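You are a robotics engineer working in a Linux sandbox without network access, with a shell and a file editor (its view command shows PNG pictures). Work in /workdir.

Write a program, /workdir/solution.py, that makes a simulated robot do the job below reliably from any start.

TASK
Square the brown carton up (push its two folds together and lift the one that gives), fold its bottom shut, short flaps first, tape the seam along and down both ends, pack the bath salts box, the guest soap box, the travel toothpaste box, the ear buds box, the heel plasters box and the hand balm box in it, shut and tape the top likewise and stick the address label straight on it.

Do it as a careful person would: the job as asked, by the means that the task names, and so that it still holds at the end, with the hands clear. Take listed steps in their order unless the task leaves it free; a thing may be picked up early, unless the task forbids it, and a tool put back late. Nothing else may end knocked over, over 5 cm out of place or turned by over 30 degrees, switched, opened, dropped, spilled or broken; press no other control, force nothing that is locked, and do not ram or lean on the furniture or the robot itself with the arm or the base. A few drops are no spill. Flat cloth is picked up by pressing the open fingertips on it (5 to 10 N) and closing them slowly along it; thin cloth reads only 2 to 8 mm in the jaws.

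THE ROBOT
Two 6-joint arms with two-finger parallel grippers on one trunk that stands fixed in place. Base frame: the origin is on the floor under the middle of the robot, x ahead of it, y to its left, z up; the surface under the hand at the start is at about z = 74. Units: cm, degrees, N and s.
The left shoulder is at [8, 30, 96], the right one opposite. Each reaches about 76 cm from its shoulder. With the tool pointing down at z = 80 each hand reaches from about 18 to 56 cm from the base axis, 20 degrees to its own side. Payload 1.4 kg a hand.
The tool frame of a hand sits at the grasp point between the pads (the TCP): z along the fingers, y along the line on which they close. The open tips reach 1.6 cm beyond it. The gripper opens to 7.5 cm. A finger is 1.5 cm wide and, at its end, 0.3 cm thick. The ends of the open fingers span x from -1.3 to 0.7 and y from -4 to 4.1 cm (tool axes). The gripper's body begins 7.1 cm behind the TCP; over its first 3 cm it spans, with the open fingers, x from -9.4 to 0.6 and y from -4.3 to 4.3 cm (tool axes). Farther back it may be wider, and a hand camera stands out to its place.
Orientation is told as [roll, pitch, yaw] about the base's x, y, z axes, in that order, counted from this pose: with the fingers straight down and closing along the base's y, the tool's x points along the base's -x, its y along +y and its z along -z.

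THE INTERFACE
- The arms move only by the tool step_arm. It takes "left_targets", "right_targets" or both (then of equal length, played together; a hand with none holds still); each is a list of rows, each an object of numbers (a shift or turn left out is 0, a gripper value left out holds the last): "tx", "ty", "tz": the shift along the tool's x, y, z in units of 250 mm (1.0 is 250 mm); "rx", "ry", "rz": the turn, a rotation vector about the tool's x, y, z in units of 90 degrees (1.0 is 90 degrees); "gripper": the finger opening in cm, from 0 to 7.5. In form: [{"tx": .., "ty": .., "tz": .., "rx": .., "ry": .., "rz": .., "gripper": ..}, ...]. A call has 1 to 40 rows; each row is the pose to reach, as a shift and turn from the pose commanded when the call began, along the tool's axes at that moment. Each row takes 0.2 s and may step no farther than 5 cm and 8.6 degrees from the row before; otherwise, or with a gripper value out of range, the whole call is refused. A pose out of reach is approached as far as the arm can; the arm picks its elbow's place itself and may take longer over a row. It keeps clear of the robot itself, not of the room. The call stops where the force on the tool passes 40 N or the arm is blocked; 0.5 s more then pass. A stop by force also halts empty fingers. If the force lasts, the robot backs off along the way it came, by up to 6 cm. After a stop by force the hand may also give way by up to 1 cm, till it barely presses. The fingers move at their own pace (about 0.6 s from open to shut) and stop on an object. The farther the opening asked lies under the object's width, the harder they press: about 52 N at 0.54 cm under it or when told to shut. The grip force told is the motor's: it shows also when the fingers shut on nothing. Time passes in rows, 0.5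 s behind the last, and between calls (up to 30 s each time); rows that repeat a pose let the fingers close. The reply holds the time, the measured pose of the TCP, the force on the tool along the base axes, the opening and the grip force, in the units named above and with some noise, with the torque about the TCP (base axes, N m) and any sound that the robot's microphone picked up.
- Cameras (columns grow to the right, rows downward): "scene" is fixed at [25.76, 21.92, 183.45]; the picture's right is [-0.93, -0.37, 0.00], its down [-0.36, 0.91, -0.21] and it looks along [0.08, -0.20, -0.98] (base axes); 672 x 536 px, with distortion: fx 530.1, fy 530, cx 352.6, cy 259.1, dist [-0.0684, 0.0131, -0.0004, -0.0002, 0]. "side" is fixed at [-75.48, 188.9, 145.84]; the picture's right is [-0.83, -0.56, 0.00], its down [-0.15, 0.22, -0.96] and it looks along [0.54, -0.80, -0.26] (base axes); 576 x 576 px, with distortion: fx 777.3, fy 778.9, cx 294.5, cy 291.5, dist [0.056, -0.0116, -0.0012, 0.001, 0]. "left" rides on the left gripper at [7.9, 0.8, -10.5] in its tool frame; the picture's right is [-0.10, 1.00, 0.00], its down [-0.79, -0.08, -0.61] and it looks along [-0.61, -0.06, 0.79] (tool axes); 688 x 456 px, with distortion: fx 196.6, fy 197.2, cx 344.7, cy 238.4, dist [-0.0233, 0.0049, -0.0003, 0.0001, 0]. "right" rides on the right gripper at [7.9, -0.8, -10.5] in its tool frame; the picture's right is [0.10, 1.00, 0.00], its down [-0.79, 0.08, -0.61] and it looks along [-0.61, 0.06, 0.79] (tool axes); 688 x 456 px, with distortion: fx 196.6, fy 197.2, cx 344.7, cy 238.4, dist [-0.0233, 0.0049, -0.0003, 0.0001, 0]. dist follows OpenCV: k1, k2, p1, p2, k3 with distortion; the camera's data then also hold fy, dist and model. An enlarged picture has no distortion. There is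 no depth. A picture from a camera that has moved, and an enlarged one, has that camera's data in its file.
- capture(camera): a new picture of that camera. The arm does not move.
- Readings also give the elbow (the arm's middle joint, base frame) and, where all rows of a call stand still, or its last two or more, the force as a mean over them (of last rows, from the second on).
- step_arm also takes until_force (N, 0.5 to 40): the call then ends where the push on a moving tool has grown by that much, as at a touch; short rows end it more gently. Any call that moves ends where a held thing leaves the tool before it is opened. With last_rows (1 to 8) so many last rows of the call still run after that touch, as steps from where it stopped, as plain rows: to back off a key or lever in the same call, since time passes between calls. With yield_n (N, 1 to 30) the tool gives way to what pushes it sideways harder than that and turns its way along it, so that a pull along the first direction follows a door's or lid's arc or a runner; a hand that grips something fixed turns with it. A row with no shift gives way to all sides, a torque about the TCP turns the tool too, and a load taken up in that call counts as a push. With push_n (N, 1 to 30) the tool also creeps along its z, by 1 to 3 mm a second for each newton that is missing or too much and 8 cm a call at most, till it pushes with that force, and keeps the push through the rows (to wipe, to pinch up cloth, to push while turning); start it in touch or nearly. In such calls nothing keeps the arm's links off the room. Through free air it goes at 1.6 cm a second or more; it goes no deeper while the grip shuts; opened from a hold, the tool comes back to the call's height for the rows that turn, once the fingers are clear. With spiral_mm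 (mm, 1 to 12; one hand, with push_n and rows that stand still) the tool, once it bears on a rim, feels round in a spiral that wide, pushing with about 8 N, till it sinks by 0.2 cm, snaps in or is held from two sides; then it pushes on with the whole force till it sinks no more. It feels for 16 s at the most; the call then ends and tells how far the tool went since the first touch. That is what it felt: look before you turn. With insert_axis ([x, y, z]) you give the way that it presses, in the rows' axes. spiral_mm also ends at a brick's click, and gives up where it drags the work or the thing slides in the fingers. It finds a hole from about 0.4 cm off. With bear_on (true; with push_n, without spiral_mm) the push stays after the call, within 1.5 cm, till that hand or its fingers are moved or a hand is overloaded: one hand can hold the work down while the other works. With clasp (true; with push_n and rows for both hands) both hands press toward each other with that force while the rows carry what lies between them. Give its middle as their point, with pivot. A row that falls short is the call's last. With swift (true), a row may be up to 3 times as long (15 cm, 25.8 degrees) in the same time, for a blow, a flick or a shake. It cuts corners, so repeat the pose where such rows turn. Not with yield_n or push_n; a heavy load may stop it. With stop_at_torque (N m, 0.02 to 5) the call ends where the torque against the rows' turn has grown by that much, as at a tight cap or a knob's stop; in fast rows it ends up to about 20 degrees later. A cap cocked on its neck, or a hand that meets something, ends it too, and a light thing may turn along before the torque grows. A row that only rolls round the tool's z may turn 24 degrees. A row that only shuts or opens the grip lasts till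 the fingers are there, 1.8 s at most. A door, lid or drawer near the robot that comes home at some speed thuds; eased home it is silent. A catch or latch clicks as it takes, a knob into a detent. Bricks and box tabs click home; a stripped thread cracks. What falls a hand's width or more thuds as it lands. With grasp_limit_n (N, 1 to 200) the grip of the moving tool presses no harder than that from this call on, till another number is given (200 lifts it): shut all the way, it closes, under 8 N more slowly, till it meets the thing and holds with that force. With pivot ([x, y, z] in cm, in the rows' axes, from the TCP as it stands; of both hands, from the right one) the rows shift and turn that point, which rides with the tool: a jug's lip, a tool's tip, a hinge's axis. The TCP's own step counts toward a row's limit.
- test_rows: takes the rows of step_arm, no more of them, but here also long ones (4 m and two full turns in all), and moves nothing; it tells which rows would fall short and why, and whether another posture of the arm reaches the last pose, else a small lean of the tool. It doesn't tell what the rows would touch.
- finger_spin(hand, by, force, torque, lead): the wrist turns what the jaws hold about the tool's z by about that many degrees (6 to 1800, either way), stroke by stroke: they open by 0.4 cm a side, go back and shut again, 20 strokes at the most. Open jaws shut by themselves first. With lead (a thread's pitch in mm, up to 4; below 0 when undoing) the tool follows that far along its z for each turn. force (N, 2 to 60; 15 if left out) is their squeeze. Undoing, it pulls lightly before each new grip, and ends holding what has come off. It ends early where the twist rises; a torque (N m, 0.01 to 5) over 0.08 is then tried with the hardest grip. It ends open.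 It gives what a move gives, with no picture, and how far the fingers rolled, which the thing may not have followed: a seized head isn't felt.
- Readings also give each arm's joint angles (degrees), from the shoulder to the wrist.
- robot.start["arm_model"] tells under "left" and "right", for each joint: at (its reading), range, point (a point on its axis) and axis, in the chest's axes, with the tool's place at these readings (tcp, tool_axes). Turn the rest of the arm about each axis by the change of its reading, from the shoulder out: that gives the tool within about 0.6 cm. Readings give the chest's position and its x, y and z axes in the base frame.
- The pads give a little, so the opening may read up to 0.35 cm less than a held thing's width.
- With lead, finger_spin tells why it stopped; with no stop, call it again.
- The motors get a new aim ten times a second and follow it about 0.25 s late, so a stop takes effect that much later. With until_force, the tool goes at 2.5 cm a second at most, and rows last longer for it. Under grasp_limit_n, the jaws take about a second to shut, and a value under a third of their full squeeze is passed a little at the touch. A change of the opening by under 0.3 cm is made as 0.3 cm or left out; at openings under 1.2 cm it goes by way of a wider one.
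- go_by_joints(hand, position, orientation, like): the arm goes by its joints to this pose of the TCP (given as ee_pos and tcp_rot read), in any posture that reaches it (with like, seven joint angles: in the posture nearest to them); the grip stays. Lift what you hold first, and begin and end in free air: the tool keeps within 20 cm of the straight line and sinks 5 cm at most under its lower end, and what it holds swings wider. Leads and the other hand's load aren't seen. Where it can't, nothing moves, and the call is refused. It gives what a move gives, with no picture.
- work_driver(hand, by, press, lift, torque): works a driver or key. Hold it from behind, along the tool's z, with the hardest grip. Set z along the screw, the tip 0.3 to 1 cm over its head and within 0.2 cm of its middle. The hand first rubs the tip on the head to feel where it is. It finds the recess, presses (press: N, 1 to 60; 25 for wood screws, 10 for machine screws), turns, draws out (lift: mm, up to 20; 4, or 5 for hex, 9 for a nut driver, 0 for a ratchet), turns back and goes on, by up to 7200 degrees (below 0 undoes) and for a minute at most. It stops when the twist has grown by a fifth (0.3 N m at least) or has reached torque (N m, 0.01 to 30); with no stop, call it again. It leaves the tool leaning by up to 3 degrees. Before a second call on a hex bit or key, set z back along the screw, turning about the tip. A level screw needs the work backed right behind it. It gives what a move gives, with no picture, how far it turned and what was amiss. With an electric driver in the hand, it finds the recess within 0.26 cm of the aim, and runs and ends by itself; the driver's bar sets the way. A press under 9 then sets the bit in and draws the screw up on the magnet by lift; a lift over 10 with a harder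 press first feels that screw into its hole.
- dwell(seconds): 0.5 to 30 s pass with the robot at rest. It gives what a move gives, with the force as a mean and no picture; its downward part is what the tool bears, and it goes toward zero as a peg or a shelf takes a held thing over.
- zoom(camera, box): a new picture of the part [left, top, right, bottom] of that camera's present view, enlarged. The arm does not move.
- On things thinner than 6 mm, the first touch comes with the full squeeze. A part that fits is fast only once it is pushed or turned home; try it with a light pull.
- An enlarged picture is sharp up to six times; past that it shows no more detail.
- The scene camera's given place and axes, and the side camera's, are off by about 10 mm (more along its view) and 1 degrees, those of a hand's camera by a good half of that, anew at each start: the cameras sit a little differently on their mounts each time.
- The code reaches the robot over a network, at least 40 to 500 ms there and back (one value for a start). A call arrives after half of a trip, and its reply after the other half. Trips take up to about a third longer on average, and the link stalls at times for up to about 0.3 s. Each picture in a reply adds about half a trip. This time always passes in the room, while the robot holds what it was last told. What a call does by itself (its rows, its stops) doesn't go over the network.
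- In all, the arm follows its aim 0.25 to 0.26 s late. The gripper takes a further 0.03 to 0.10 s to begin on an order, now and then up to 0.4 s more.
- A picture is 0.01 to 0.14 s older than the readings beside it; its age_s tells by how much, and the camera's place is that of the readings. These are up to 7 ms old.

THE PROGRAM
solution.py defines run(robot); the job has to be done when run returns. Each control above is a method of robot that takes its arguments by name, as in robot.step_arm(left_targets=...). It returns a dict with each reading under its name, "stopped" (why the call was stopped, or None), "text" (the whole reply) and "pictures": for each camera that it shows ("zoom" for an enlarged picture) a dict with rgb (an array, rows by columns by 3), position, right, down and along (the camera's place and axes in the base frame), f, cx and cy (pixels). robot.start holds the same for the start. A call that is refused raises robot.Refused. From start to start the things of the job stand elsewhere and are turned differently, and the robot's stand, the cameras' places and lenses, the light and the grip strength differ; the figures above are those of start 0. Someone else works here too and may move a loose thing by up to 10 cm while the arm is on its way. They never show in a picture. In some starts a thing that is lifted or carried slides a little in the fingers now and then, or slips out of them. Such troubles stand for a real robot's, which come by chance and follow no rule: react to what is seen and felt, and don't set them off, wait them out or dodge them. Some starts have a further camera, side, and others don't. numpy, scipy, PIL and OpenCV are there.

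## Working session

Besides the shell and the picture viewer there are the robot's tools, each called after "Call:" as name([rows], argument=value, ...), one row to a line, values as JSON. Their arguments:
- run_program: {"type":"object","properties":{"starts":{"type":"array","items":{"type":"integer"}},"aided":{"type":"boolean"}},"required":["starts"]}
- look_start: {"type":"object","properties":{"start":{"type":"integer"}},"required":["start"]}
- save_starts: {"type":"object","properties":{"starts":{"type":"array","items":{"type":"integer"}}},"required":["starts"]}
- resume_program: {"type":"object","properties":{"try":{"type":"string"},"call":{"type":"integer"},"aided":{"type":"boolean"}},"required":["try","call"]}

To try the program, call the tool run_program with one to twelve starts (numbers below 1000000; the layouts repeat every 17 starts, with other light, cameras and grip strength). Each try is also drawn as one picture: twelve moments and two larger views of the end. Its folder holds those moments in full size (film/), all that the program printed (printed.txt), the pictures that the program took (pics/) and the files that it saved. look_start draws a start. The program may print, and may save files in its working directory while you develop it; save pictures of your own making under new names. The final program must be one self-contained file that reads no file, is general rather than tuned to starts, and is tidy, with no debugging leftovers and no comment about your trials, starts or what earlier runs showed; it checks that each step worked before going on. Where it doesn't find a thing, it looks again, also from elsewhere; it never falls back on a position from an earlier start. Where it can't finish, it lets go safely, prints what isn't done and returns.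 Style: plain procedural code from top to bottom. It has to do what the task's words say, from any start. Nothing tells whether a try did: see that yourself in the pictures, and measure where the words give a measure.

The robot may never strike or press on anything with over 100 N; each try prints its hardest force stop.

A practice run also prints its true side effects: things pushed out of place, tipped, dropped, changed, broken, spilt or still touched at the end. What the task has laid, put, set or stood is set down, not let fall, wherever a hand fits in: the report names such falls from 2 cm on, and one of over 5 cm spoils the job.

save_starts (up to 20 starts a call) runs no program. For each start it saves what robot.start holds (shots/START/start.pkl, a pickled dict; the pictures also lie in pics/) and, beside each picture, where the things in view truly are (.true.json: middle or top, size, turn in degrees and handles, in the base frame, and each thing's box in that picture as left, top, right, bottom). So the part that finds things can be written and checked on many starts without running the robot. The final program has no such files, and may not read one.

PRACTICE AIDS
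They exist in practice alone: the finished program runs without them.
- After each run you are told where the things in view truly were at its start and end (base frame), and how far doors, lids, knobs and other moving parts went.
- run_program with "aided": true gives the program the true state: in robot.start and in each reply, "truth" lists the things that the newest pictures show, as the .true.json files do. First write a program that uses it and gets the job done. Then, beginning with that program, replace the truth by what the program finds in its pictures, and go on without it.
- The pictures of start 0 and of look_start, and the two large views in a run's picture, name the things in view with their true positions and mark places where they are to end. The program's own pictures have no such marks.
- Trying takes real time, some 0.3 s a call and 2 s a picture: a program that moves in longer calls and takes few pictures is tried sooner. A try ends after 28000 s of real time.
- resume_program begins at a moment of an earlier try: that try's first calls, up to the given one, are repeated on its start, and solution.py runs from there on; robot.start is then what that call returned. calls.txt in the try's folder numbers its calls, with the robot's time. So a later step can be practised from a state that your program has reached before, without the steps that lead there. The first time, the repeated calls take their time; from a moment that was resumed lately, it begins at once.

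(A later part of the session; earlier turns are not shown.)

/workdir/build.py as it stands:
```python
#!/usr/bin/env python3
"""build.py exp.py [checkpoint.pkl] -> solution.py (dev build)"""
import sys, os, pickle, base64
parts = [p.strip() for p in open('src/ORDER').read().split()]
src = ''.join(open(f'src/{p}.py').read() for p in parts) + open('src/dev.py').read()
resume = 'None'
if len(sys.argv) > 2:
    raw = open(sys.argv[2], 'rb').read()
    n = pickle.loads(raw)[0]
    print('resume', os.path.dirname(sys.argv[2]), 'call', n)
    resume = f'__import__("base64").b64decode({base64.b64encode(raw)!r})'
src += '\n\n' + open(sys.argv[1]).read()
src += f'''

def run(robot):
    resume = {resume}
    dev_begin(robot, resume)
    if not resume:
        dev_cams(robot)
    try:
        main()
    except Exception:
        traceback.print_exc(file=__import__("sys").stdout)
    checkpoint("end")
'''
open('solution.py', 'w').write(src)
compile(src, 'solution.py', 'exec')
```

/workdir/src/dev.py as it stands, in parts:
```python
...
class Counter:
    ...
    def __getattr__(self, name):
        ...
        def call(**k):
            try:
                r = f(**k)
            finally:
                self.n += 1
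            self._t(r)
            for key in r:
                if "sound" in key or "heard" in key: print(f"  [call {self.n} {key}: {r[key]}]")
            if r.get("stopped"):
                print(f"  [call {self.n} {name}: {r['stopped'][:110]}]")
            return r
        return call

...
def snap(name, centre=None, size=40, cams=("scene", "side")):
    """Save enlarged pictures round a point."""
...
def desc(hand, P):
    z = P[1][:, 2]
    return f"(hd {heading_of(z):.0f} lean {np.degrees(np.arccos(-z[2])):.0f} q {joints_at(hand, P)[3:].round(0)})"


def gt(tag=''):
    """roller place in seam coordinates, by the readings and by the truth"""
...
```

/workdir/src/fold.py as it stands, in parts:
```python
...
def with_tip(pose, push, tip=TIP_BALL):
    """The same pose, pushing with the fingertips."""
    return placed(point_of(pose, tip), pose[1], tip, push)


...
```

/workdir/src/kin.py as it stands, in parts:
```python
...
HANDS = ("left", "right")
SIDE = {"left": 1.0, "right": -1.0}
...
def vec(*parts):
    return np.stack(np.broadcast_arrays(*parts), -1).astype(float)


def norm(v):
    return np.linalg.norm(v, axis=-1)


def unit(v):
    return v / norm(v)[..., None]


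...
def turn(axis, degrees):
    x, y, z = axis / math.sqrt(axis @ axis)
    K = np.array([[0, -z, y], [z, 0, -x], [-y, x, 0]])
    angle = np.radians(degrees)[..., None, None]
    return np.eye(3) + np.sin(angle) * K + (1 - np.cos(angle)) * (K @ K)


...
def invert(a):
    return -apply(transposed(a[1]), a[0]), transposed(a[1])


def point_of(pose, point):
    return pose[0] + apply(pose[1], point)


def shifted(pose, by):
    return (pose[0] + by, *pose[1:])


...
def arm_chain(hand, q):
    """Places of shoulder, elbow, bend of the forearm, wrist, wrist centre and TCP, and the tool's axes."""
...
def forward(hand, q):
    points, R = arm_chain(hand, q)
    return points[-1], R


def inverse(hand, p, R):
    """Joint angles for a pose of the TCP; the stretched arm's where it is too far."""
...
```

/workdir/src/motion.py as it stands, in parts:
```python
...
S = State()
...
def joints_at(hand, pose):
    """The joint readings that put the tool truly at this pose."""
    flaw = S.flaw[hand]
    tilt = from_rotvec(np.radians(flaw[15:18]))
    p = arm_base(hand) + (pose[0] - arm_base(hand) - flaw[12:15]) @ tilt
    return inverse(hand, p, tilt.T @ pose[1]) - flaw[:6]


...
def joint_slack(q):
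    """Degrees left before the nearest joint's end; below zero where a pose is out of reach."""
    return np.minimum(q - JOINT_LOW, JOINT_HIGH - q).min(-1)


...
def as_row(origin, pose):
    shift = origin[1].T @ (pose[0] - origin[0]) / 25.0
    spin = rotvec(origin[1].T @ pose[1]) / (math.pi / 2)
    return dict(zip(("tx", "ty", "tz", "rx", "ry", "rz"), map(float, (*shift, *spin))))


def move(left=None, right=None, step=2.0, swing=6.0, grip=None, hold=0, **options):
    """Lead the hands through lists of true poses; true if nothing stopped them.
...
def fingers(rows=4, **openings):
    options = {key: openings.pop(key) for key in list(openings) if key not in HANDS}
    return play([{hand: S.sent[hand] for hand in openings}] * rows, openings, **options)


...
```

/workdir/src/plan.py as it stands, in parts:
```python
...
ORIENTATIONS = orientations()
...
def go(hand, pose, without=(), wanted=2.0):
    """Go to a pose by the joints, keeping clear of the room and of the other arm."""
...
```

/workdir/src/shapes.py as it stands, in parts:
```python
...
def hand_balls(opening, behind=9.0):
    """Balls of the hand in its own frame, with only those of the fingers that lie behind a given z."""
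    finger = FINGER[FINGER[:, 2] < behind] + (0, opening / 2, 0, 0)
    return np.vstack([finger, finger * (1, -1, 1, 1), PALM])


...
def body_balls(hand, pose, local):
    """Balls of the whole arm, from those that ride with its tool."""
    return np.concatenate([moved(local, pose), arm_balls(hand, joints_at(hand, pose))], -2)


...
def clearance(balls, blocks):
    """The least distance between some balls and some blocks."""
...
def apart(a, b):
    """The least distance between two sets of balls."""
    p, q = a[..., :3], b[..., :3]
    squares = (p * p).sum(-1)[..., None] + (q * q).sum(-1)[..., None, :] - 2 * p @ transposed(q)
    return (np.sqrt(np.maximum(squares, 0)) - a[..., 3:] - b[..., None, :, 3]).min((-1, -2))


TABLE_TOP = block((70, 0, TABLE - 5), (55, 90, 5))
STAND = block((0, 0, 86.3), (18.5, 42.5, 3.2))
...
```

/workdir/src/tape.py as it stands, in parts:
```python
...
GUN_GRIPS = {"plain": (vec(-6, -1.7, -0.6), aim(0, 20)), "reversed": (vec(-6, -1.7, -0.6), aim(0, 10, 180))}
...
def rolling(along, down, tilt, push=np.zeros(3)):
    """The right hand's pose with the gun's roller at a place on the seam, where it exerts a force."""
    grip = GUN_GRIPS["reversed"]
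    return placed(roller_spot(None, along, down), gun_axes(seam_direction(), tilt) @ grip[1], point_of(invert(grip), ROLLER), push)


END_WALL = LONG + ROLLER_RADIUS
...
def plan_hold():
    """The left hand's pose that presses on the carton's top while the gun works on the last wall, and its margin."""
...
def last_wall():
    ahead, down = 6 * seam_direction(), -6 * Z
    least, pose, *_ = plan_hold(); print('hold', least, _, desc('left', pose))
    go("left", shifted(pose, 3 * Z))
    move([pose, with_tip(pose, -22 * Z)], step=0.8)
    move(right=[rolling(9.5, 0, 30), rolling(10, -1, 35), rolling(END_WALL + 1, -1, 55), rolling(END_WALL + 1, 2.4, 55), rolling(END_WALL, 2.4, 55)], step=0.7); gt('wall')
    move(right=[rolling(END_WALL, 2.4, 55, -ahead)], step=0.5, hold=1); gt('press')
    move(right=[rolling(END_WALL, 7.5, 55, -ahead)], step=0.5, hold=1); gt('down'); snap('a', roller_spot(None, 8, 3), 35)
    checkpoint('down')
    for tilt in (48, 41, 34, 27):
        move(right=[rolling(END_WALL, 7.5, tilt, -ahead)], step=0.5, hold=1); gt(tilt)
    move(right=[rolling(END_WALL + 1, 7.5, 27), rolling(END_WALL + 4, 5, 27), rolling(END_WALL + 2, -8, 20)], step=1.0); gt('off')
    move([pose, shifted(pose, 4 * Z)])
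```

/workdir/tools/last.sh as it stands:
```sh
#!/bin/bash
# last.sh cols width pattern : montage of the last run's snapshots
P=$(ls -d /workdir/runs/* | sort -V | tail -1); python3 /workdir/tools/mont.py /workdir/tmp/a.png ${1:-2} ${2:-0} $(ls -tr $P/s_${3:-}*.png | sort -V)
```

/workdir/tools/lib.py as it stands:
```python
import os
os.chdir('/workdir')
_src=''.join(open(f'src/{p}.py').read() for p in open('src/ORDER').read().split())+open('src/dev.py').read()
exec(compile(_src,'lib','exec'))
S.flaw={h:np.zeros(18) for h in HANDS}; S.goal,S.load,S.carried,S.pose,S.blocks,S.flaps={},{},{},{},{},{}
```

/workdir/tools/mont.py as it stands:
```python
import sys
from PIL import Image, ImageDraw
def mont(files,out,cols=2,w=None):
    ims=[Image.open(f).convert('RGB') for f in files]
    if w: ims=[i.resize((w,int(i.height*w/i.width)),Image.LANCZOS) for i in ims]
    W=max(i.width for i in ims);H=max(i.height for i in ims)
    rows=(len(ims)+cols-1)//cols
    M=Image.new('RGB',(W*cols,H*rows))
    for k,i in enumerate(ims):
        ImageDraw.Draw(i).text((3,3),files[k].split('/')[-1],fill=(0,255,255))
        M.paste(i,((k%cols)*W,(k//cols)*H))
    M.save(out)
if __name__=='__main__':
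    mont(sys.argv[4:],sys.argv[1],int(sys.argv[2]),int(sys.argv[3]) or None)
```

Call:
resume_program(try="runs/039_start5", call=114, aided=true)

```text
start 5: the program ran to its end; ended at 416 s after 97 calls; force stops 0; side effects: parcel gun is still touched; picture: runs/046_start5/film.png
truly, at the start (base frame, cm): brown carton middle [50.3, 3.5, 74.2], turned -90.0 degrees; bath salts box middle [52.3, 31.6, 76.0], turned -140.0 degrees; brown carton inside top [45.8, 3.5, 81.8], turned -90.0 degrees; guest soap box middle [43.6, 20.6, 75.5], turned 149.0 degrees; travel toothpaste box middle [70.2, 3.2, 75.4], turned -93.0 degrees; ear buds box middle [60.4, -30.4, 75.9], turned 28.0 degrees; heel plasters box middle [54.5, 46.1, 75.2], turned -149.0 degrees; hand balm box middle [46.7, -31.2, 76.0], turned -75.0 degrees; address label middle [69.8, 25.5, 81.5], turned -74.0 degrees; brown carton back bottom flap middle [41.3, -11.5, 75.1], turned to 0.0 degrees (shut 90.0, open 0.0); brown carton right bottom flap middle [41.7, -15.0, 74.4], turned to -0.0 degrees (shut 90.0, open 0.0); brown carton back wall middle [50.2, -11.5, 75.1], turned to 178.0 degrees (shut 90.0, open 0.0); brown carton front bottom flap middle [41.4, 3.5, 74.2], turned to 0.0 degrees (shut 90.0, open 0.0); brown carton left bottom flap middle [41.8, 7.0, 74.8], turned to 0.0 degrees (shut 90.0, open 0.0); brown carton left wall middle [50.3, 7.0, 74.8], turned to 2.0 degrees (shut 90.0, open 0.0); brown carton back top flap middle [59.1, -11.5, 75.1], turned to 0.0 degrees (shut 90.0, open 0.0)
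truly, at the end (base frame, cm): brown carton middle [43.0, -10.9, 86.6], turned -32.0 degrees; bath salts box middle [52.3, 31.6, 76.0], turned -140.0 degrees; brown carton inside top [47.1, -4.4, 91.1], turned -32.0 degrees; guest soap box middle [43.6, 21.0, 75.5], turned 151.0 degrees; travel toothpaste box middle [70.2, 3.2, 75.4], turned -93.0 degrees; ear buds box middle [60.4, -30.4, 75.9], turned 28.0 degrees; heel plasters box middle [54.5, 46.1, 75.2], turned -149.0 degrees; hand balm box middle [46.7, -31.2, 76.0], turned -75.0 degrees; address label middle [69.8, 25.5, 81.5], turned -74.0 degrees; red tape gun middle [53.4, -17.6, 101.6], turned 143.0 degrees; brown carton right bottom flap middle [53.7, -8.4, 91.3], turned to 90.3 degrees (shut 90.0, open 0.0); brown carton right wall middle [56.9, -10.5, 86.6], turned to 87.4 degrees (shut 90.0, open 0.0); brown carton front bottom flap middle [45.1, -7.7, 91.7], turned to 90.3 degrees (shut 90.0, open 0.0); brown carton back bottom flap middle [49.7, -1.5, 91.7], turned to 90.3 degrees (shut 90.0, open 0.0); brown carton right top flap middle [56.8, -10.5, 78.2], turned to -0.0 degrees (shut 90.0, open 0.0); brown carton back wall middle [51.8, 1.8, 86.6], turned to 92.6 degrees (shut 90.0, open 0.0)
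truly, parts that move: brown carton back bottom flap turns from 90 (shut) to 0 (open) degrees: 0 at the start, 0 to 90.3 on the way, 90.3 at the end; brown carton right bottom flap turns from 90 (shut) to 0 (open) degrees: -0 at the start, -0 to 90.3 on the way, 90.3 at the end; brown carton back wall turns from 90 (shut) to 0 (open) degrees: 178 at the start, 89.9 to 178 on the way, 92.6 at the end; brown carton front bottom flap turns from 90 (shut) to 0 (open) degrees: 0 at the start, 0 to 90.4 on the way, 90.3 at the end; brown carton left bottom flap turns from 90 (shut) to 0 (open) degrees: 0 at the start, 0 to 94.2 on the way, 94 at the end; brown carton left wall turns from 90 (shut) to 0 (open) degrees: 2 at the start, 2 to 90.1 on the way, 87.4 at the end; brown carton back top flap turns from 90 (shut) to 0 (open) degrees: 0 at the start, 0 to 0 on the way, 0 at the end; brown carton right wall turns from 90 (shut) to 0 (open) degrees: 87.6 at the start, 87.4 to 90.1 on the way, 87.4 at the end
6 86.6] hd=-32 e3=[-0. -0. -1.] th=87 err=0.0 bb=33 fb=53 ft=2 lb=94 rb=90
164 C held O=[47.4 -4.5 86.6] hd=-32 e3=[-0.  0. -1.] th=87 err=0.1 bb=90 fb=90 ft=2 lb=94 lt=1 rb=90
== checkpoint gun at call 181 t=323.9
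  [call 184 heard: rip]
184 press roller [-12.2   0.3  -4.8] b=9 F [-10.  -2.  -2.] 2.18 gun err [-0.3  0.1 -0.2] C [43.1, -10.8, 86.6] -32.0 bbf=90 bw=93 fbf=90
185 up roller [-12.9   0.3  -2.5] b=10 F [ 1.  2. -7.] 2.18 gun err [ 0.1  0.1 -0.4] C [43.1, -10.8, 86.6] -32.0 bbf=90 bw=93 fbf=90
186 over roller [-10.4  -0.3   0.3] b=10 F [-6. -6. -0.] 2.18 gun err [ 0.  -0.  -0.3] C [43.1, -10.8, 86.6] -32.0 bbf=90 bw=93 fbf=90
  [call 187 heard: rip, rip, rip, rip]
187 half roller [ 0.1  0.1 -0. ] b=11 F [-7. -6.  4.] 2.18 gun err [ 0.2 -0.2  0. ] C [43.1, -10.8, 86.6] -32.0 bbf=90 bw=93 fbf=90
  [call 190 heard: rip]
  [call 191 heard: rip, rip, rip]
191 9.5 roller [ 9.2  0.3 -0.1] b=30 F [-2. -6.  5.] 2.18 gun err [ 0.5 -0.2  0.1] C [43.1, -10.8, 86.6] -32.0 bbf=90 bw=93 fbf=90
== checkpoint top at call 191 t=366.4
hold 3.314284724544878 [-3.0, 5.0] (hd -78 lean 48 q [44. 40. -4.])
  [call 193 heard: rip]
194 wall roller [11.   0.1  0.9] b=40 F [-1. -0. -1.] 2.18 gun err [ 0.7 -0.3  0. ] C [43.1, -10.8, 86.6] -32.0 bbf=90 bw=93 fbf=90
195 press roller [6.6 3.3 1. ] b=47 F [ 0.  1. -4.] 2.18 gun err [ 0.9 -0.3  0. ] C [43.1, -10.8, 86.6] -32.0 bbf=90 bw=93 fbf=90
  [call 196 heard: snap]
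196 down roller [ 6.1  1.9 -0.3] b=51 F [-0.  1.  5.] 2.18 gun err [ 0.5 -0.3  0.2] C [43.1, -10.8, 86.6] -32.0 bbf=90 bw=93 fbf=90
== checkpoint down at call 198 t=385.5
  [call 199 heard: rip]
199 48 roller [ 5.5  0.9 -0.2] b=44 F [ 0.  1. -2.] 2.18 gun err [ 0.7 -0.3  0.1] C [43.1, -10.8, 86.6] -32.0 bbf=90 bw=93 fbf=90
  [call 200 heard: rip]
200 41 roller [ 5.1  0.1 -0.2] b=37 F [ 2. -0. -1.] 2.18 gun err [ 0.7 -0.3  0.2] C [43.1, -10.8, 86.6] -32.0 bbf=90 bw=93 fbf=90
201 34 roller [ 4.7 -0.7 -0.1] b=30 F [ 1.  1. -3.] 2.18 gun err [ 0.6 -0.2  0.1] C [43.1, -10.8, 86.6] -32.0 bbf=90 bw=93 fbf=90
202 27 roller [ 4.5 -1.1 -0.1] b=23 F [ 1.  3. -3.] 2.18 gun err [ 0.5 -0.2  0.2] C [43.1, -10.8, 86.6] -32.0 bbf=90 bw=93 fbf=90
  [call 203 heard: snap]
203 off roller [10.5 -0.4 11.7] b=5 F [  3.   4. -11.] 2.18 gun err [ 0.7 -0.2 -0.1] C [43.1, -10.8, 86.6] -32.0 bbf=90 bw=93 fbf=90
209 C taped O=[47.4 -4.6 86.6] hd=-32 e3=[ 0. -0. -1.] th=87 err=0.1 bb=90 fb=90 ft=2 lb=94 lt=1 rb=90
== checkpoint taped at call 211 t=415.9
== checkpoint end at call 211 t=415.9
```

```bash
cd /workdir && grep -n "^19[2-6]" runs/046_start5/calls.txt | cut -c1-300; head -8 runs/046_start5/printed.txt | cut -c1-200; tools/last.sh 1 1100; cat start0/pics/000_side.json | head -c 600
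```

```text
192:192 371.0 s step_arm
193:193 376.0 s step_arm
194:194 380.4 s step_arm
195:195 382.6 s step_arm
196:196 385.5 s step_arm
116 C start O=[44.2 -2.  86.6] hd=-56 e3=[ 0.  0. -1.] th=88 err=0.0 bb=1 lb=94 rb=90
126 C dragged O=[47.5 -4.  86.6] hd=-32 e3=[ 0.  0. -1.] th=87 err=0.0 lb=94 rb=90
break long 2.0 (hd -32 lean 42 q [32.  2.  1.]) (hd -32 lean 42 q [24. -4. -6.]) (hd -15 lean 65 q [11. 49. 70.]) (hd -15 lean 65 q [ 3. 51. 73.]) (hd 58 lean 60 q [ -8. -38. -26.])
144 back bbf=2 bw=90 fbf=53 lbf=94 lw=90 rbf=90 rw=90 [44.2, -10.1, 86.6] -32.0 90
158 C broken O=[47.4 -4.6 86.6] hd=-32 e3=[-0. -0. -1.] th=87 err=0.0 bb=33 fb=53 ft=2 lb=94 rb=90
164 C held O=[47.4 -4.5 86.6] hd=-32 e3=[-0.  0. -1.] th=87 err=0.1 bb=90 fb=90 ft=2 lb=94 lt=1 rb=90
== checkpoint gun at call 181 t=323.9
  [call 184 heard: rip]
{"position": [-75.48, 188.9, 145.84], "right": [-0.8282, -0.5605, 0.0], "down": [-0.1475, 0.218, -0.9647], "along": [0.5407, -0.799, -0.2632], "f": 777.3, "cx": 294.5, "cy": 291.5, "fy": 778.9, "dist": [0.056, -0.0116, -0.0012, 0.001, 0], "model": "radial", "age_s": 0.041}
```

View /workdir/tmp/a.png

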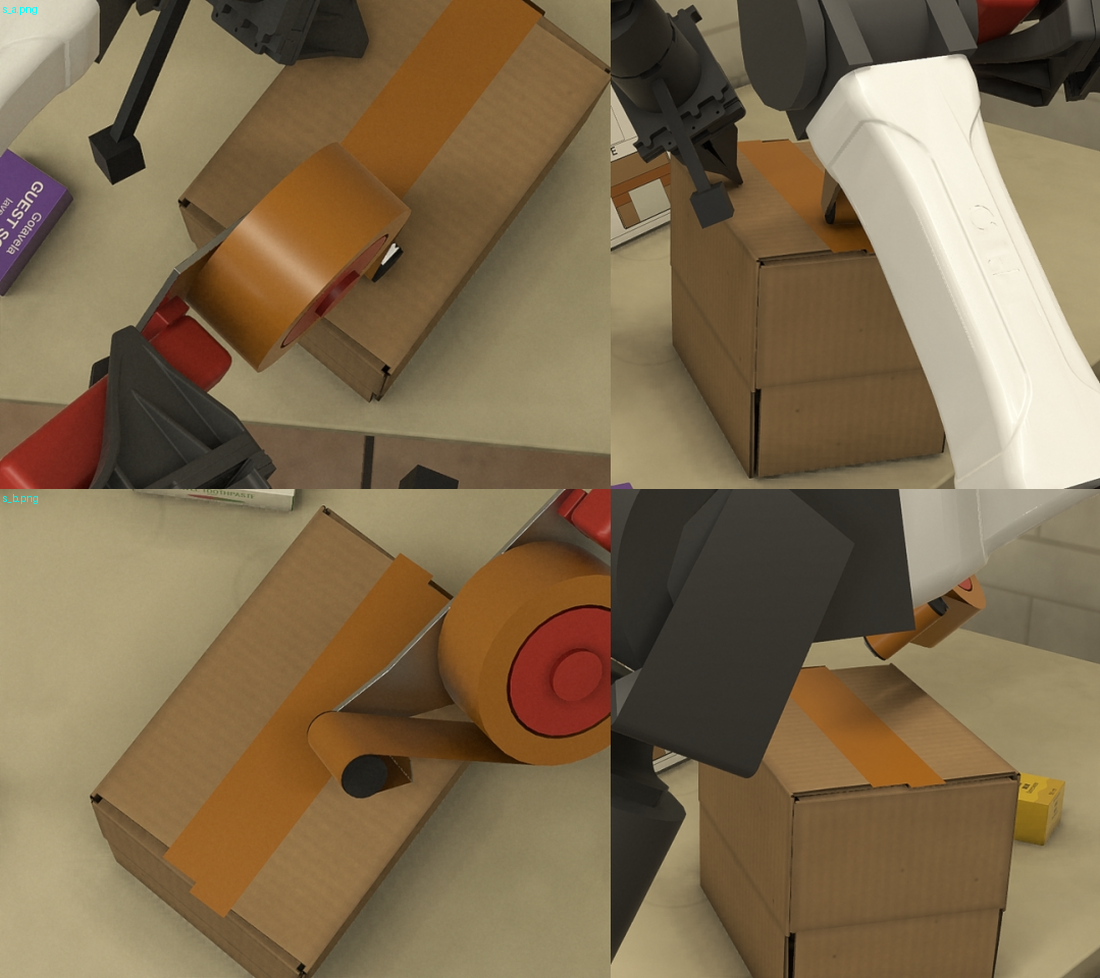

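View /workdir/start0/pics/000_side.png

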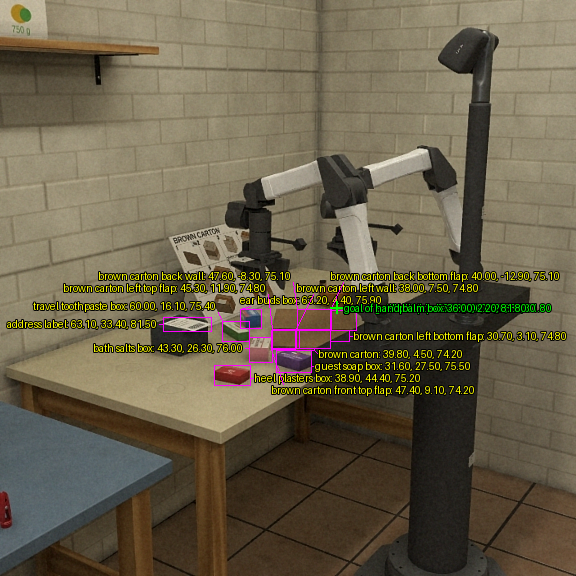

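```bash
cd /workdir && python3 - <<'EOF'
s=open('src/dev.py').read()
s=s.replace('''            return r
        return call''','''            for l in r.get("text", "").split("\\n"):
                if name != "test_rows" and any(w in l for w in ("short", "clear of", "reach")): print(f"  [call {self.n} text: {l[:250]}]")
            return r
        return call''')
open('src/dev.py','w').write(s)
EOF
cat > exp/e35.py <<'EOF'
def tr(hand, poses):
    rows=[as_row(S.sent[hand], forward(hand, joints_at(hand,p))) for p in poses]
    try: r=S.robot.test_rows(**{hand+'_targets':rows}); return r['text']
    except Exception as e: return str(e)
def main():
    GUN_GRIPS['reversed']=(vec(-6.5,-1.7,-1.5),GUN_GRIPS['reversed'][1])
    P=[rolling(*s) for s in ((10,-1,35),(11,-1,40),(12,-1,45),(END_WALL+1,-1,55),(END_WALL,7,55))]
    for p in P: print(np.round(arm_chain('right',joints_at('right',p))[0][1:],0).tolist(), joints_at('right',p).round(0))
    print(tr('right',P)[:1200])
    move(right=[rolling(9.5, 0, 30), rolling(10, -1, 35), rolling(END_WALL + 1, -1, 55)], step=0.7); gt('wall')
    print(S.now['text'][:500]); print([k for k in S.now])
    snap('a', vec(15,0,100), 60)
EOF
python3 build.py exp/e35.py runs/046_start5/ck_top.pkl
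```

```text
resume runs/046_start5 call 191
```

Call:
resume_program(try="runs/046_start5", call=191, aided=true)

```text
start 5: the program ran to its end; ended at 373 s after 4 calls; force stops 0; side effects: parcel gun is still touched; picture: runs/047_start5/film.png
truly, at the start (base frame, cm): brown carton middle [50.3, 3.5, 74.2], turned -90.0 degrees; bath salts box middle [52.3, 31.6, 76.0], turned -140.0 degrees; brown carton inside top [45.8, 3.5, 81.8], turned -90.0 degrees; guest soap box middle [43.6, 20.6, 75.5], turned 149.0 degrees; travel toothpaste box middle [70.2, 3.2, 75.4], turned -93.0 degrees; ear buds box middle [60.4, -30.4, 75.9], turned 28.0 degrees; heel plasters box middle [54.5, 46.1, 75.2], turned -149.0 degrees; hand balm box middle [46.7, -31.2, 76.0], turned -75.0 degrees; address label middle [69.8, 25.5, 81.5], turned -74.0 degrees; brown carton back bottom flap middle [41.3, -11.5, 75.1], turned to 0.0 degrees (shut 90.0, open 0.0); brown carton right bottom flap middle [41.7, -15.0, 74.4], turned to -0.0 degrees (shut 90.0, open 0.0); brown carton back wall middle [50.2, -11.5, 75.1], turned to 178.0 degrees (shut 90.0, open 0.0); brown carton front bottom flap middle [41.4, 3.5, 74.2], turned to 0.0 degrees (shut 90.0, open 0.0); brown carton left bottom flap middle [41.8, 7.0, 74.8], turned to 0.0 degrees (shut 90.0, open 0.0); brown carton left wall middle [50.3, 7.0, 74.8], turned to 2.0 degrees (shut 90.0, open 0.0); brown carton back top flap middle [59.1, -11.5, 75.1], turned to 0.0 degrees (shut 90.0, open 0.0)
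truly, at the end (base frame, cm): brown carton middle [43.1, -10.8, 86.6], turned -32.0 degrees; bath salts box middle [52.3, 31.6, 76.0], turned -140.0 degrees; brown carton inside top [47.2, -4.3, 91.1], turned -32.0 degrees; guest soap box middle [43.6, 21.0, 75.5], turned 151.0 degrees; travel toothpaste box middle [70.2, 3.2, 75.4], turned -93.0 degrees; ear buds box middle [60.4, -30.4, 75.9], turned 28.0 degrees; heel plasters box middle [54.5, 46.1, 75.2], turned -149.0 degrees; hand balm box middle [46.7, -31.2, 76.0], turned -75.0 degrees; address label middle [69.8, 25.5, 81.5], turned -74.0 degrees; red tape gun middle [28.1, 8.1, 106.3], turned -32.0 degrees; brown carton left bottom flap middle [41.1, -0.7, 91.1], turned to 94.0 degrees (shut 90.0, open 0.0); brown carton left wall middle [38.0, 1.5, 86.6], turned to 87.4 degrees (shut 90.0, open 0.0); brown carton front bottom flap middle [45.1, -7.6, 91.7], turned to 90.3 degrees (shut 90.0, open 0.0); brown carton back bottom flap middle [49.8, -1.4, 91.7], turned to 90.3 degrees (shut 90.0, open 0.0); brown carton left top flap middle [38.0, 1.4, 78.2], turned to 1.2 degrees (shut 90.0, open 0.0); brown carton back wall middle [51.8, 1.8, 86.6], turned to 92.6 degrees (shut 90.0, open 0.0)
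truly, parts that move: brown carton back bottom flap turns from 90 (shut) to 0 (open) degrees: 0 at the start, 0 to 90.3 on the way, 90.3 at the end; brown carton right bottom flap turns from 90 (shut) to 0 (open) degrees: -0 at the start, -0 to 90.3 on the way, 90.3 at the end; brown carton back wall turns from 90 (shut) to 0 (open) degrees: 178 at the start, 89.9 to 178 on the way, 92.6 at the end; brown carton front bottom flap turns from 90 (shut) to 0 (open) degrees: 0 at the start, 0 to 90.4 on the way, 90.3 at the end; brown carton left bottom flap turns from 90 (shut) to 0 (open) degrees: 0 at the start, 0 to 94.2 on the way, 94 at the end; brown carton left wall turns from 90 (shut) to 0 (open) degrees: 2 at the start, 2 to 90.1 on the way, 87.4 at the end; brown carton back top flap turns from 90 (shut) to 0 (open) degrees: 0 at the start, 0 to 0 on the way, 0 at the end; brown carton right wall turns from 90 (shut) to 0 (open) degrees: 87.6 at the start, 87.4 to 90.1 on the way, 87.4 at the end
[[5.0, -32.0, 122.0], [9.0, -26.0, 126.0], [17.0, -10.0, 120.0], [21.0, -4.0, 119.0], [33.0, 7.0, 112.0]] [ 60. -10. 118.  -8.   8. -34.]
[[5.0, -32.0, 122.0], [8.0, -25.0, 126.0], [15.0, -9.0, 119.0], [18.0, -2.0, 118.0], [30.0, 8.0, 112.0]] [ 66.  -9. 120. -11.  14. -38.]
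[[6.0, -31.0, 122.0], [8.0, -24.0, 125.0], [13.0, -8.0, 117.0], [16.0, -1.0, 116.0], [28.0, 10.0, 111.0]] [ 72.  -7. 122. -15.  21. -42.]
[[6.0, -29.0, 122.0], [8.0, -20.0, 124.0], [10.0, -5.0, 114.0], [11.0, 2.0, 113.0], [25.0, 12.0, 108.0]] [ 81.  -1. 125. -25.  31. -51.]
[[7.0, -24.0, 122.0], [9.0, -16.0, 121.0], [11.0, -5.0, 106.0], [12.0, 2.0, 105.0], [25.0, 12.0, 100.0]] [ 79.   8. 136. -46.  29. -52.]
every row is in reach
193 wall roller [13.7  0.1  1. ] b=54 F [-2. -0. -1.] 2.18 gun err [ 0.8 -0.4 -0.1] C [43.1, -10.8, 86.6] -32.0 bbf=90 bw=93 fbf=90
clock: 372.9
left_ee_pos: [34.89, 35.14, 104.59]
left_tcp_rot: [-1.7, -30.4, -9.8]
left_ft_force: [0.7, -0.9, -0.8]
left_ft_torque: [0.02, -0.02, 0.07]
left_finger_gap: 0.0
left_grip_force: 35.9
left_joint angles: [-14.7, -10.4, 0.0, 101.0, 61.9, 76.3, -21.6]
left_elbow: [3.3, 29.3, 122.0]
right_ee_pos: [24.5, 12.07, 108.3]
right_tcp_rot: [-80.9, -34.4, 134.5]
right_ft_force: [1.5, -0.5, -0.9]
right_ft_torque: [0.19, 0.35, 0.06]
right_finger_gap: 2.18
right_grip_force: 50.8
right_joint angles: [
['stopped', 'text', 'clock', 'left_ee_pos', 'left_tcp_rot', 'left_ft_force', 'left_ft_torque', 'left_finger_gap', 'left_grip_force', 'left_joint angles', 'left_elbow', 'right_ee_pos', 'right_tcp_rot', 'right_ft_force', 'right_ft_torque', 'right_finger_gap', 'right_grip_force', 'right_joint angles', 'right_elbow', "right joints allow a turn about the tool's z of", 'chest position', 'chest axes', 'truth', 'pictures']
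== checkpoint end at call 195 t=372.9
```

```bash
cd /workdir && python3 - <<'EOF'
s=open('exp/e35.py').read()
s=s.replace("    P=[rolling","""    least, pose, *_ = plan_hold(); print('hold', least, _, desc('left', pose))
    go("left", shifted(pose, 3 * Z))
    move([pose, with_tip(pose, -22 * Z)], step=0.8)
    print(np.round(arm_chain('left',joints_at('left',pose))[0],0).tolist())
    P=[rolling""").replace("    for p in P: print(np.round(arm_chain('right',joints_at('right',p))[0][1:],0).tolist(), joints_at('right',p).round(0))\n","")
s=s.replace("print(S.now['text'][:500]); print([k for k in S.now])","print([l for l in S.now['text'].split('\\n') if not l.startswith(('left_','right_','chest'))][:6])")
open('exp/e35.py','w').write(s)
EOF
python3 build.py exp/e35.py runs/046_start5/ck_top.pkl
```

```text
resume runs/046_start5 call 191
```

Call:
resume_program(try="runs/046_start5", call=191)

```text
start 5: the program ran to its end; ended at 381 s after 6 calls; force stops 0; side effects: parcel back bottom is still touched; parcel gun is still touched; picture: runs/048_start5/film.png
truly, at the start (base frame, cm): brown carton middle [50.3, 3.5, 74.2], turned -90.0 degrees; bath salts box middle [52.3, 31.6, 76.0], turned -140.0 degrees; brown carton inside top [45.8, 3.5, 81.8], turned -90.0 degrees; guest soap box middle [43.6, 20.6, 75.5], turned 149.0 degrees; travel toothpaste box middle [70.2, 3.2, 75.4], turned -93.0 degrees; ear buds box middle [60.4, -30.4, 75.9], turned 28.0 degrees; heel plasters box middle [54.5, 46.1, 75.2], turned -149.0 degrees; hand balm box middle [46.7, -31.2, 76.0], turned -75.0 degrees; address label middle [69.8, 25.5, 81.5], turned -74.0 degrees; brown carton back bottom flap middle [41.3, -11.5, 75.1], turned to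 0.0 degrees (shut 90.0, open 0.0); brown carton right bottom flap middle [41.7, -15.0, 74.4], turned to -0.0 degrees (shut 90.0, open 0.0); brown carton back wall middle [50.2, -11.5, 75.1], turned to 178.0 degrees (shut 90.0, open 0.0); brown carton front bottom flap middle [41.4, 3.5, 74.2], turned to 0.0 degrees (shut 90.0, open 0.0); brown carton left bottom flap middle [41.8, 7.0, 74.8], turned to 0.0 degrees (shut 90.0, open 0.0); brown carton left wall middle [50.3, 7.0, 74.8], turned to 2.0 degrees (shut 90.0, open 0.0); brown carton back top flap middle [59.1, -11.5, 75.1], turned to 0.0 degrees (shut 90.0, open 0.0)
truly, at the end (base frame, cm): brown carton middle [43.1, -10.8, 86.6], turned -32.0 degrees; bath salts box middle [52.3, 31.6, 76.0], turned -140.0 degrees; brown carton inside top [47.1, -4.3, 91.1], turned -32.0 degrees; guest soap box middle [43.6, 21.0, 75.5], turned 151.0 degrees; travel toothpaste box middle [70.2, 3.2, 75.4], turned -93.0 degrees; ear buds box middle [60.4, -30.4, 75.9], turned 28.0 degrees; heel plasters box middle [54.5, 46.1, 75.2], turned -149.0 degrees; hand balm box middle [46.7, -31.2, 76.0], turned -75.0 degrees; address label middle [69.8, 25.5, 81.5], turned -74.0 degrees; brown carton back bottom flap middle [49.8, -1.4, 91.7], turned to 90.3 degrees (shut 90.0, open 0.0); brown carton back wall middle [51.8, 1.8, 86.6], turned to 92.6 degrees (shut 90.0, open 0.0); brown carton right bottom flap middle [53.7, -8.3, 91.3], turned to 90.3 degrees (shut 90.0, open 0.0); red tape gun middle [33.2, 4.8, 108.0], turned -32.0 degrees; brown carton front bottom flap middle [45.1, -7.6, 91.7], turned to 90.3 degrees (shut 90.0, open 0.0); brown carton left bottom flap middle [41.1, -0.7, 91.1], turned to 94.0 degrees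 (shut 90.0, open 0.0); brown carton right wall middle [56.9, -10.5, 86.6], turned to 87.4 degrees (shut 90.0, open 0.0)
truly, parts that move: brown carton back bottom flap turns from 90 (shut) to 0 (open) degrees: 0 at the start, 0 to 90.3 on the way, 90.3 at the end; brown carton right bottom flap turns from 90 (shut) to 0 (open) degrees: -0 at the start, -0 to 90.3 on the way, 90.3 at the end; brown carton back wall turns from 90 (shut) to 0 (open) degrees: 178 at the start, 92.6 to 178 on the way, 92.6 at the end; brown carton front bottom flap turns from 90 (shut) to 0 (open) degrees: 0 at the start, 0 to 90.4 on the way, 90.3 at the end; brown carton left bottom flap turns from 90 (shut) to 0 (open) degrees: 0 at the start, 0 to 94 on the way, 94 at the end; brown carton left wall turns from 90 (shut) to 0 (open) degrees: 2 at the start, 2 to 87.4 on the way, 87.4 at the end; brown carton back top flap turns from 90 (shut) to 0 (open) degrees: 0 at the start, 0 to 1.3 on the way, 1 at the end; brown carton left top flap turns from 90 (shut) to 0 (open) degrees: 1.2 at the start, 1.2 to 1.2 on the way, 1.2 at the end
hold 3.314284724544878 [-3.0, 5.0] (hd -78 lean 48 q [44. 40. -4.])
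  [call 193 heard: rip]
[[8.0, 29.0, 96.0], [27.0, 22.0, 113.0], [33.0, 19.0, 117.0], [50.0, 12.0, 113.0], [54.0, 11.0, 106.0], [52.0, -1.0, 93.0]]
right hand would fall short: row 3 (row 3: the arm would meet the other arm; short by 0.3 cm and 1.0 degrees; another posture of the arm reaches the last pose)
  [call 195 text: right hand out of reach, approached as far as the arm can: row 19 (row 19: the arm would meet the other arm; short by 0.9 cm and 2.0 degrees)]
195 wall roller [11.   0.1  1. ] b=41 F [-1.  0. -2.] 2.18 gun err None C None None 
['clock: 380.3', 'right hand out of reach, approached as far as the arm can: row 19 (row 19: the arm would meet the other arm; short by 0.9 cm and 2.0 degrees)', "right joints allow a turn about the tool's z of: [30.0, 0.0]"]
== checkpoint end at call 197 t=380.3
```

```bash
cd /workdir && cat > exp/e36.py <<'EOF'
def main():
    import re
    rng=np.random.default_rng(1); out=[]
    fingers(left=0,right=2.2)
    home={h:inverse(h,*S.sent[h]) for h in HANDS}
    def rnd(h):
        while True:
            p=rng.uniform((22,-22,84),(55,22,114)); R=ORIENTATIONS[rng.integers(len(ORIENTATIONS))]
            q=inverse(h,p,R)
            if joint_slack(q)>8 and clearance(body_balls(h,(p,R),hand_balls(1)),[STAND,TABLE_TOP])>2: return q
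    loc={'left':hand_balls(0),'right':hand_balls(2.2)}
    dist=lambda ql,qr: apart(body_balls('left',forward('left',ql),loc['left']),body_balls('right',forward('right',qr),loc['right']))
    away={'left':np.array([30,10,92,70,0,0.]),'right':np.array([-30,10,92,70,0,0.])}
    while len(out)<420:
        q={h:rnd(h) for h in HANDS}
        if dist(q['left'],q['right'])>-1: continue
        ts=np.linspace(0,50,101)
        path={h:q[h]+ts[:,None]*np.array([SIDE[h],0,0,0,0,0]) for h in HANDS}
        d=dist(path['left'],path['right'])
        k0=np.nonzero(d<12)[0].max()+1
        if k0>100: continue
        k1=np.nonzero(d<-0.5)[0].max()
        tt=np.linspace(ts[k0],ts[k1],32)
        Q={h:[away[h]]+list(np.linspace(away[h],q[h]+(tt[0]+15)*np.array([SIDE[h],0,0,0,0,0]),8)[1:])+list(q[h]+tt[:,None]*np.array([SIDE[h],0,0,0,0,0])) for h in HANDS}
        try: r=S.robot.test_rows(**{h+'_targets':[as_row(S.sent[h],forward(h,x)) for x in Q[h]] for h in HANDS})
        except Exception as e: print(e); out.append(None); continue
        out.append((Q,r['text']))
        if len(out)<4: print(r['text'][:400])
    pickle.dump(out,open('self.pkl','wb'))
EOF
python3 build.py exp/e36.py
```

```text
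(no output)
```

Call:
run_program(starts=[5], aided=true)

```text
start 5: the program ran to its end; ended at 41 s after 421 calls; force stops 0; side effects: none; picture: runs/049_start5/film.png
truly, at the start (base frame, cm): brown carton middle [50.3, 3.5, 74.2], turned -90.0 degrees; bath salts box middle [52.3, 31.6, 76.0], turned -140.0 degrees; brown carton inside top [45.8, 3.5, 81.8], turned -90.0 degrees; guest soap box middle [43.6, 20.6, 75.5], turned 149.0 degrees; travel toothpaste box middle [70.2, 3.2, 75.4], turned -93.0 degrees; ear buds box middle [60.4, -30.4, 75.9], turned 28.0 degrees; heel plasters box middle [54.5, 46.1, 75.2], turned -149.0 degrees; hand balm box middle [46.7, -31.2, 76.0], turned -75.0 degrees; address label middle [69.8, 25.5, 81.5], turned -74.0 degrees; brown carton back bottom flap middle [41.3, -11.5, 75.1], turned to 0.0 degrees (shut 90.0, open 0.0); brown carton right bottom flap middle [41.7, -15.0, 74.4], turned to -0.0 degrees (shut 90.0, open 0.0); brown carton back wall middle [50.2, -11.5, 75.1], turned to 178.0 degrees (shut 90.0, open 0.0); brown carton front bottom flap middle [41.4, 3.5, 74.2], turned to 0.0 degrees (shut 90.0, open 0.0); brown carton left bottom flap middle [41.8, 7.0, 74.8], turned to 0.0 degrees (shut 90.0, open 0.0); brown carton left wall middle [50.3, 7.0, 74.8], turned to 2.0 degrees (shut 90.0, open 0.0); brown carton back top flap middle [59.1, -11.5, 75.1], turned to 0.0 degrees (shut 90.0, open 0.0)
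truly, at the end (base frame, cm): brown carton middle [50.3, 3.5, 74.2], turned -90.0 degrees; bath salts box middle [52.3, 31.6, 76.0], turned -140.0 degrees; brown carton inside top [45.8, 3.5, 81.8], turned -90.0 degrees; guest soap box middle [43.6, 20.6, 75.5], turned 149.0 degrees; travel toothpaste box middle [70.2, 3.2, 75.4], turned -93.0 degrees; ear buds box middle [60.4, -30.4, 75.9], turned 28.0 degrees; heel plasters box middle [54.5, 46.1, 75.2], turned -149.0 degrees; hand balm box middle [46.7, -31.2, 76.0], turned -75.0 degrees; address label middle [69.8, 25.5, 81.5], turned -74.0 degrees; brown carton back bottom flap middle [41.3, -11.5, 75.1], turned to 0.0 degrees (shut 90.0, open 0.0); brown carton right bottom flap middle [41.7, -15.0, 74.4], turned to -0.0 degrees (shut 90.0, open 0.0); brown carton back wall middle [50.2, -11.5, 75.1], turned to 178.0 degrees (shut 90.0, open 0.0); brown carton front bottom flap middle [41.4, 3.5, 74.2], turned to 0.0 degrees (shut 90.0, open 0.0); brown carton left bottom flap middle [41.8, 7.0, 74.8], turned to 0.0 degrees (shut 90.0, open 0.0); brown carton left wall middle [50.3, 7.0, 74.8], turned to 2.0 degrees (shut 90.0, open 0.0); brown carton back top flap middle [59.1, -11.5, 75.1], turned to 0.0 degrees (shut 90.0, open 0.0)
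truly, parts that move: brown carton back bottom flap turns from 90 (shut) to 0 (open) degrees: 0 at the start, 0 to 0 on the way, 0 at the end; brown carton right bottom flap turns from 90 (shut) to 0 (open) degrees: -0 at the start, -0 to -0 on the way, -0 at the end; brown carton back wall turns from 90 (shut) to 0 (open) degrees: 178 at the start, 178 to 178 on the way, 178 at the end; brown carton front bottom flap turns from 90 (shut) to 0 (open) degrees: 0 at the start, 0 to 0 on the way, 0 at the end; brown carton left bottom flap turns from 90 (shut) to 0 (open) degrees: 0 at the start, 0 to 0 on the way, 0 at the end; brown carton left wall turns from 90 (shut) to 0 (open) degrees: 2 at the start, 2 to 2 on the way, 2 at the end; brown carton back top flap turns from 90 (shut) to 0 (open) degrees: 0 at the start, 0 to 0 on the way, 0 at the end
right hand would fall short: row 32 (row 32: the arm would meet the other arm; short by 0.7 cm and 1.0 degrees; another posture of the arm reaches the last pose)
every row is in reach
every row is in reach
== checkpoint end at call 421 t=1.8
```

```bash
cd /workdir && cat > tmp/t3.py <<'EOF'
exec(open('/workdir/tools/lib.py').read())
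import re, collections
D=[d for d in pickle.load(open('runs/049_start5/self.pkl','rb')) if d]
loc={'left':hand_balls(0),'right':hand_balls(2.2)}
names=['fing']*38+['palm']*16+['motor']*4+['bracket']*6+['cam']+['upper']*4+['fore']*5+['wrist']*2
res=collections.defaultdict(list); why=collections.Counter(); B=[]
for Q,t in D:
    m=re.findall(r'row (\d+): ([^;)]*)',t)
    if not m: row=None
    else:
        row=min(int(a) for a,_ in m); why[m[0][1]]+=1
        if row<=9 or 'other arm' not in m[0][1]: continue
    k=(row or 40)-1
    a,b=[body_balls(h,forward(h,Q[h][k]),loc[h]) for h in HANDS]
    d=norm(a[:,None,:3]-b[None,:,:3])-a[:,None,3]-b[None,:,3]
    i,j=np.unravel_index(d.argmin(),d.shape)
    res[tuple(sorted((names[i],names[j])))].append(round(d.min(),1) if row else None)
    B.append((Q,row))
print(why,len(names),len(a))
for k,v in sorted(res.items()):
    x=[u for u in v if u is not None]
    print(k,len(v),'none',len(v)-len(x),np.percentile(x,[0,25,50,75,100]).round(1) if x else '')
EOF
python3 tmp/t3.py
```

```text
Counter({'the arm would meet the other arm': 84}) 76 76
('bracket', 'cam') 1 none 1 
('bracket', 'fing') 4 none 3 [0.9 0.9 0.9 0.9 0.9]
('bracket', 'motor') 1 none 1 
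('cam', 'cam') 2 none 2 
('cam', 'fing') 27 none 26 [-0.7 -0.7 -0.7 -0.7 -0.7]
('cam', 'fore') 13 none 6 [-0.6 -0.6 -0.1  0.   2.4]
('cam', 'motor') 15 none 10 [1.3 1.5 2.7 3.4 4.6]
('cam', 'palm') 14 none 14 
('cam', 'upper') 2 none 0 [-0.6 -0.2  0.1  0.5  0.8]
('cam', 'wrist') 6 none 5 [2.6 2.6 2.6 2.6 2.6]
('fing', 'fing') 39 none 38 [0.5 0.5 0.5 0.5 0.5]
('fing', 'fore') 48 none 28 [-0.5  0.   0.4  1.   4. ]
('fing', 'motor') 66 none 57 [-0.9 -0.3  0.   2.9  3.5]
('fing', 'palm') 58 none 53 [0.3 0.3 0.6 2.4 2.5]
('fing', 'upper') 1 none 1 
('fing', 'wrist') 18 none 14 [-0.5  0.4  1.   2.2  5. ]
('fore', 'fore') 1 none 1 
('fore', 'motor') 9 none 4 [-0.5  0.1  2.3  4.6  5.3]
('fore', 'palm') 26 none 20 [-0.2 -0.1  0.2  0.6  3.1]
('fore', 'wrist') 3 none 3 
('motor', 'motor') 16 none 10 [1.2 2.  3.4 3.8 4.9]
('motor', 'palm') 24 none 16 [-0.1  1.3  1.9  3.   4.5]
('motor', 'upper') 1 none 1 
('motor', 'wrist') 6 none 6 
('palm', 'palm') 13 none 11 [0.3 0.4 0.4 0.4 0.5]
('palm', 'upper') 2 none 1 [5.7 5.7 5.7 5.7 5.7]
('palm', 'wrist') 4 none 4 
```

```bash
cd /workdir && cat >> tmp/t3.py <<'EOF'
print()
def frames(h,q):
    P,R=arm_chain(h,q); A=turn(Z,q[0])
    return {'upper':(P[0],A@turn(Y,q[1])),'fore':(P[1],A@turn(Y,q[1]+q[2]-90)),'wrist':(P[3],A@turn(Y,q[1]+q[2]+q[3]-180)),'tool':(P[5],R)}
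for Q,row in B:
    if not row: continue
    k=row-1
    a,b=[body_balls(h,forward(h,Q[h][k]),loc[h]) for h in HANDS]
    d=norm(a[:,None,:3]-b[None,:,:3])-a[:,None,3]-b[None,:,3]
    if d.min()<2.2: continue
    i,j=np.unravel_index(d.argmin(),d.shape)
    fr=lambda n: n if n in('upper','fore','wrist') else 'tool'
    F=[frames(h,Q[h][k]) for h in HANDS]
    u=unit(b[j,:3]-a[i,:3]); mid=(a[i,:3]+u*a[i,3]+b[j,:3]-u*b[j,3])/2
    print(round(d.min(),1),names[i],point_of(invert(F[0][fr(names[i])]),mid).round(0),names[j],point_of(invert(F[1][fr(names[j])]),mid).round(0), 'wrist',point_of(invert(F[0]['wrist']),mid).round(0),point_of(invert(F[1]['wrist']),mid).round(0))
EOF
python3 tmp/t3.py | tail -n +29
```

```text
2.4 fore [18. -3. 10.] cam [ 11.   1. -11.] wrist [ 7. -3.  3.] [ -2.  15. -13.]
3.1 palm [ 1. -5. -7.] fore [7. 4. 7.] wrist [  4.   2. -19.] [17.  4.  6.]
2.9 motor [-11.  -1.  -9.] fing [0. 3. 0.] wrist [  7.   3. -14.] [ -5.  11. -21.]
3.5 motor [-11.  -2. -12.] fing [2. 2. 3.] wrist [  7.   1. -12.] [ -6.   5. -26.]
4.6 fore [17. -6.  4.] motor [-10.  -4. -19.] wrist [-2. -6.  8.] [ 6.  2. -7.]
3.8 motor [ -6.  -6. -17.] motor [-10.  -1. -19.] wrist [ 2. -5. -9.] [ 5.  4. -6.]
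4.9 motor [ -5.  -6. -19.] motor [ -2.   6. -18.] wrist [  3.  -4. -12.] [ 4.  5. -6.]
3.3 motor [ -7.   5. -19.] motor [ -7.  -2. -23.] wrist [ 6. -2. -6.] [ 1.  7. -8.]
3.6 motor [-10.  -2. -18.] motor [ -9.   2. -21.] wrist [ 6. -2. -7.] [-1.  6. -5.]
4.5 motor [ -1.   1. -23.] palm [ -5.  -6. -10.] wrist [-3. -7. -6.] [  6.   1. -14.]
2.6 cam [  8.  -3. -13.] wrist [  1.   3. -12.] wrist [-11.  -1. -15.] [  1.   3. -12.]
2.7 cam [  9.   3. -12.] motor [ -3.  -5. -21.] wrist [  1.  -0. -22.] [ 5.  3. -4.]
3.8 fore [10. -3. 11.] fing [-5. -2.  0.] wrist [14. -3.  7.] [  2.  -2. -24.]
2.4 fing [1. 1. 2.] palm [ -3.  -5. -10.] wrist [ -5.   6. -25.] [  5.   1. -14.]
3.1 palm [ -9.   5. -10.] motor [ -4.   6. -17.] wrist [  6.  -1. -15.] [ -2.   5. -10.]
4.0 fore [27. -2. 11.] fing [-10.  -2.  -4.] wrist [ 5. -2.  2.] [ 2. 14. -8.]
3.4 motor [ -6.   5. -20.] cam [ 12.   0. -11.] wrist [ 5. -2. -4.] [-11.  13.  -9.]
2.5 palm [-10.  -4. -10.] fing [-11.  -3.  -6.] wrist [ -2.  -6. -15.] [  6.  -8. -15.]
5.7 palm [-10.   6. -11.] upper [ 7. -2. 26.] wrist [  8.   0. -14.] [-21.  -2.  11.]
3.0 motor [ -6.   5. -16.] fing [-2. -2.  3.] wrist [ 5. -2. -7.] [  2.  12. -22.]
4.6 cam [ 10.  -1. -16.] motor [ -9.  -5. -17.] wrist [-13.  -3. -12.] [ 6.  1. -8.]
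5.0 wrist [ 6. -1. -3.] fing [-3.  2.  2.] wrist [ 6. -1. -3.] [ -2.   6. -25.]
5.3 fore [20. -6.  3.] motor [-11.   3. -19.] wrist [-4. -6.  3.] [ 7.  2. -5.]
2.3 fore [27.  1. 10.] motor [-11.  -0. -11.] wrist [5. 1. 1.] [ -2.   7. -12.]
2.9 motor [ -1.  -4. -20.] palm [ -6.  -6. -10.] wrist [  0.  -5. -11.] [  5.   2. -15.]
```

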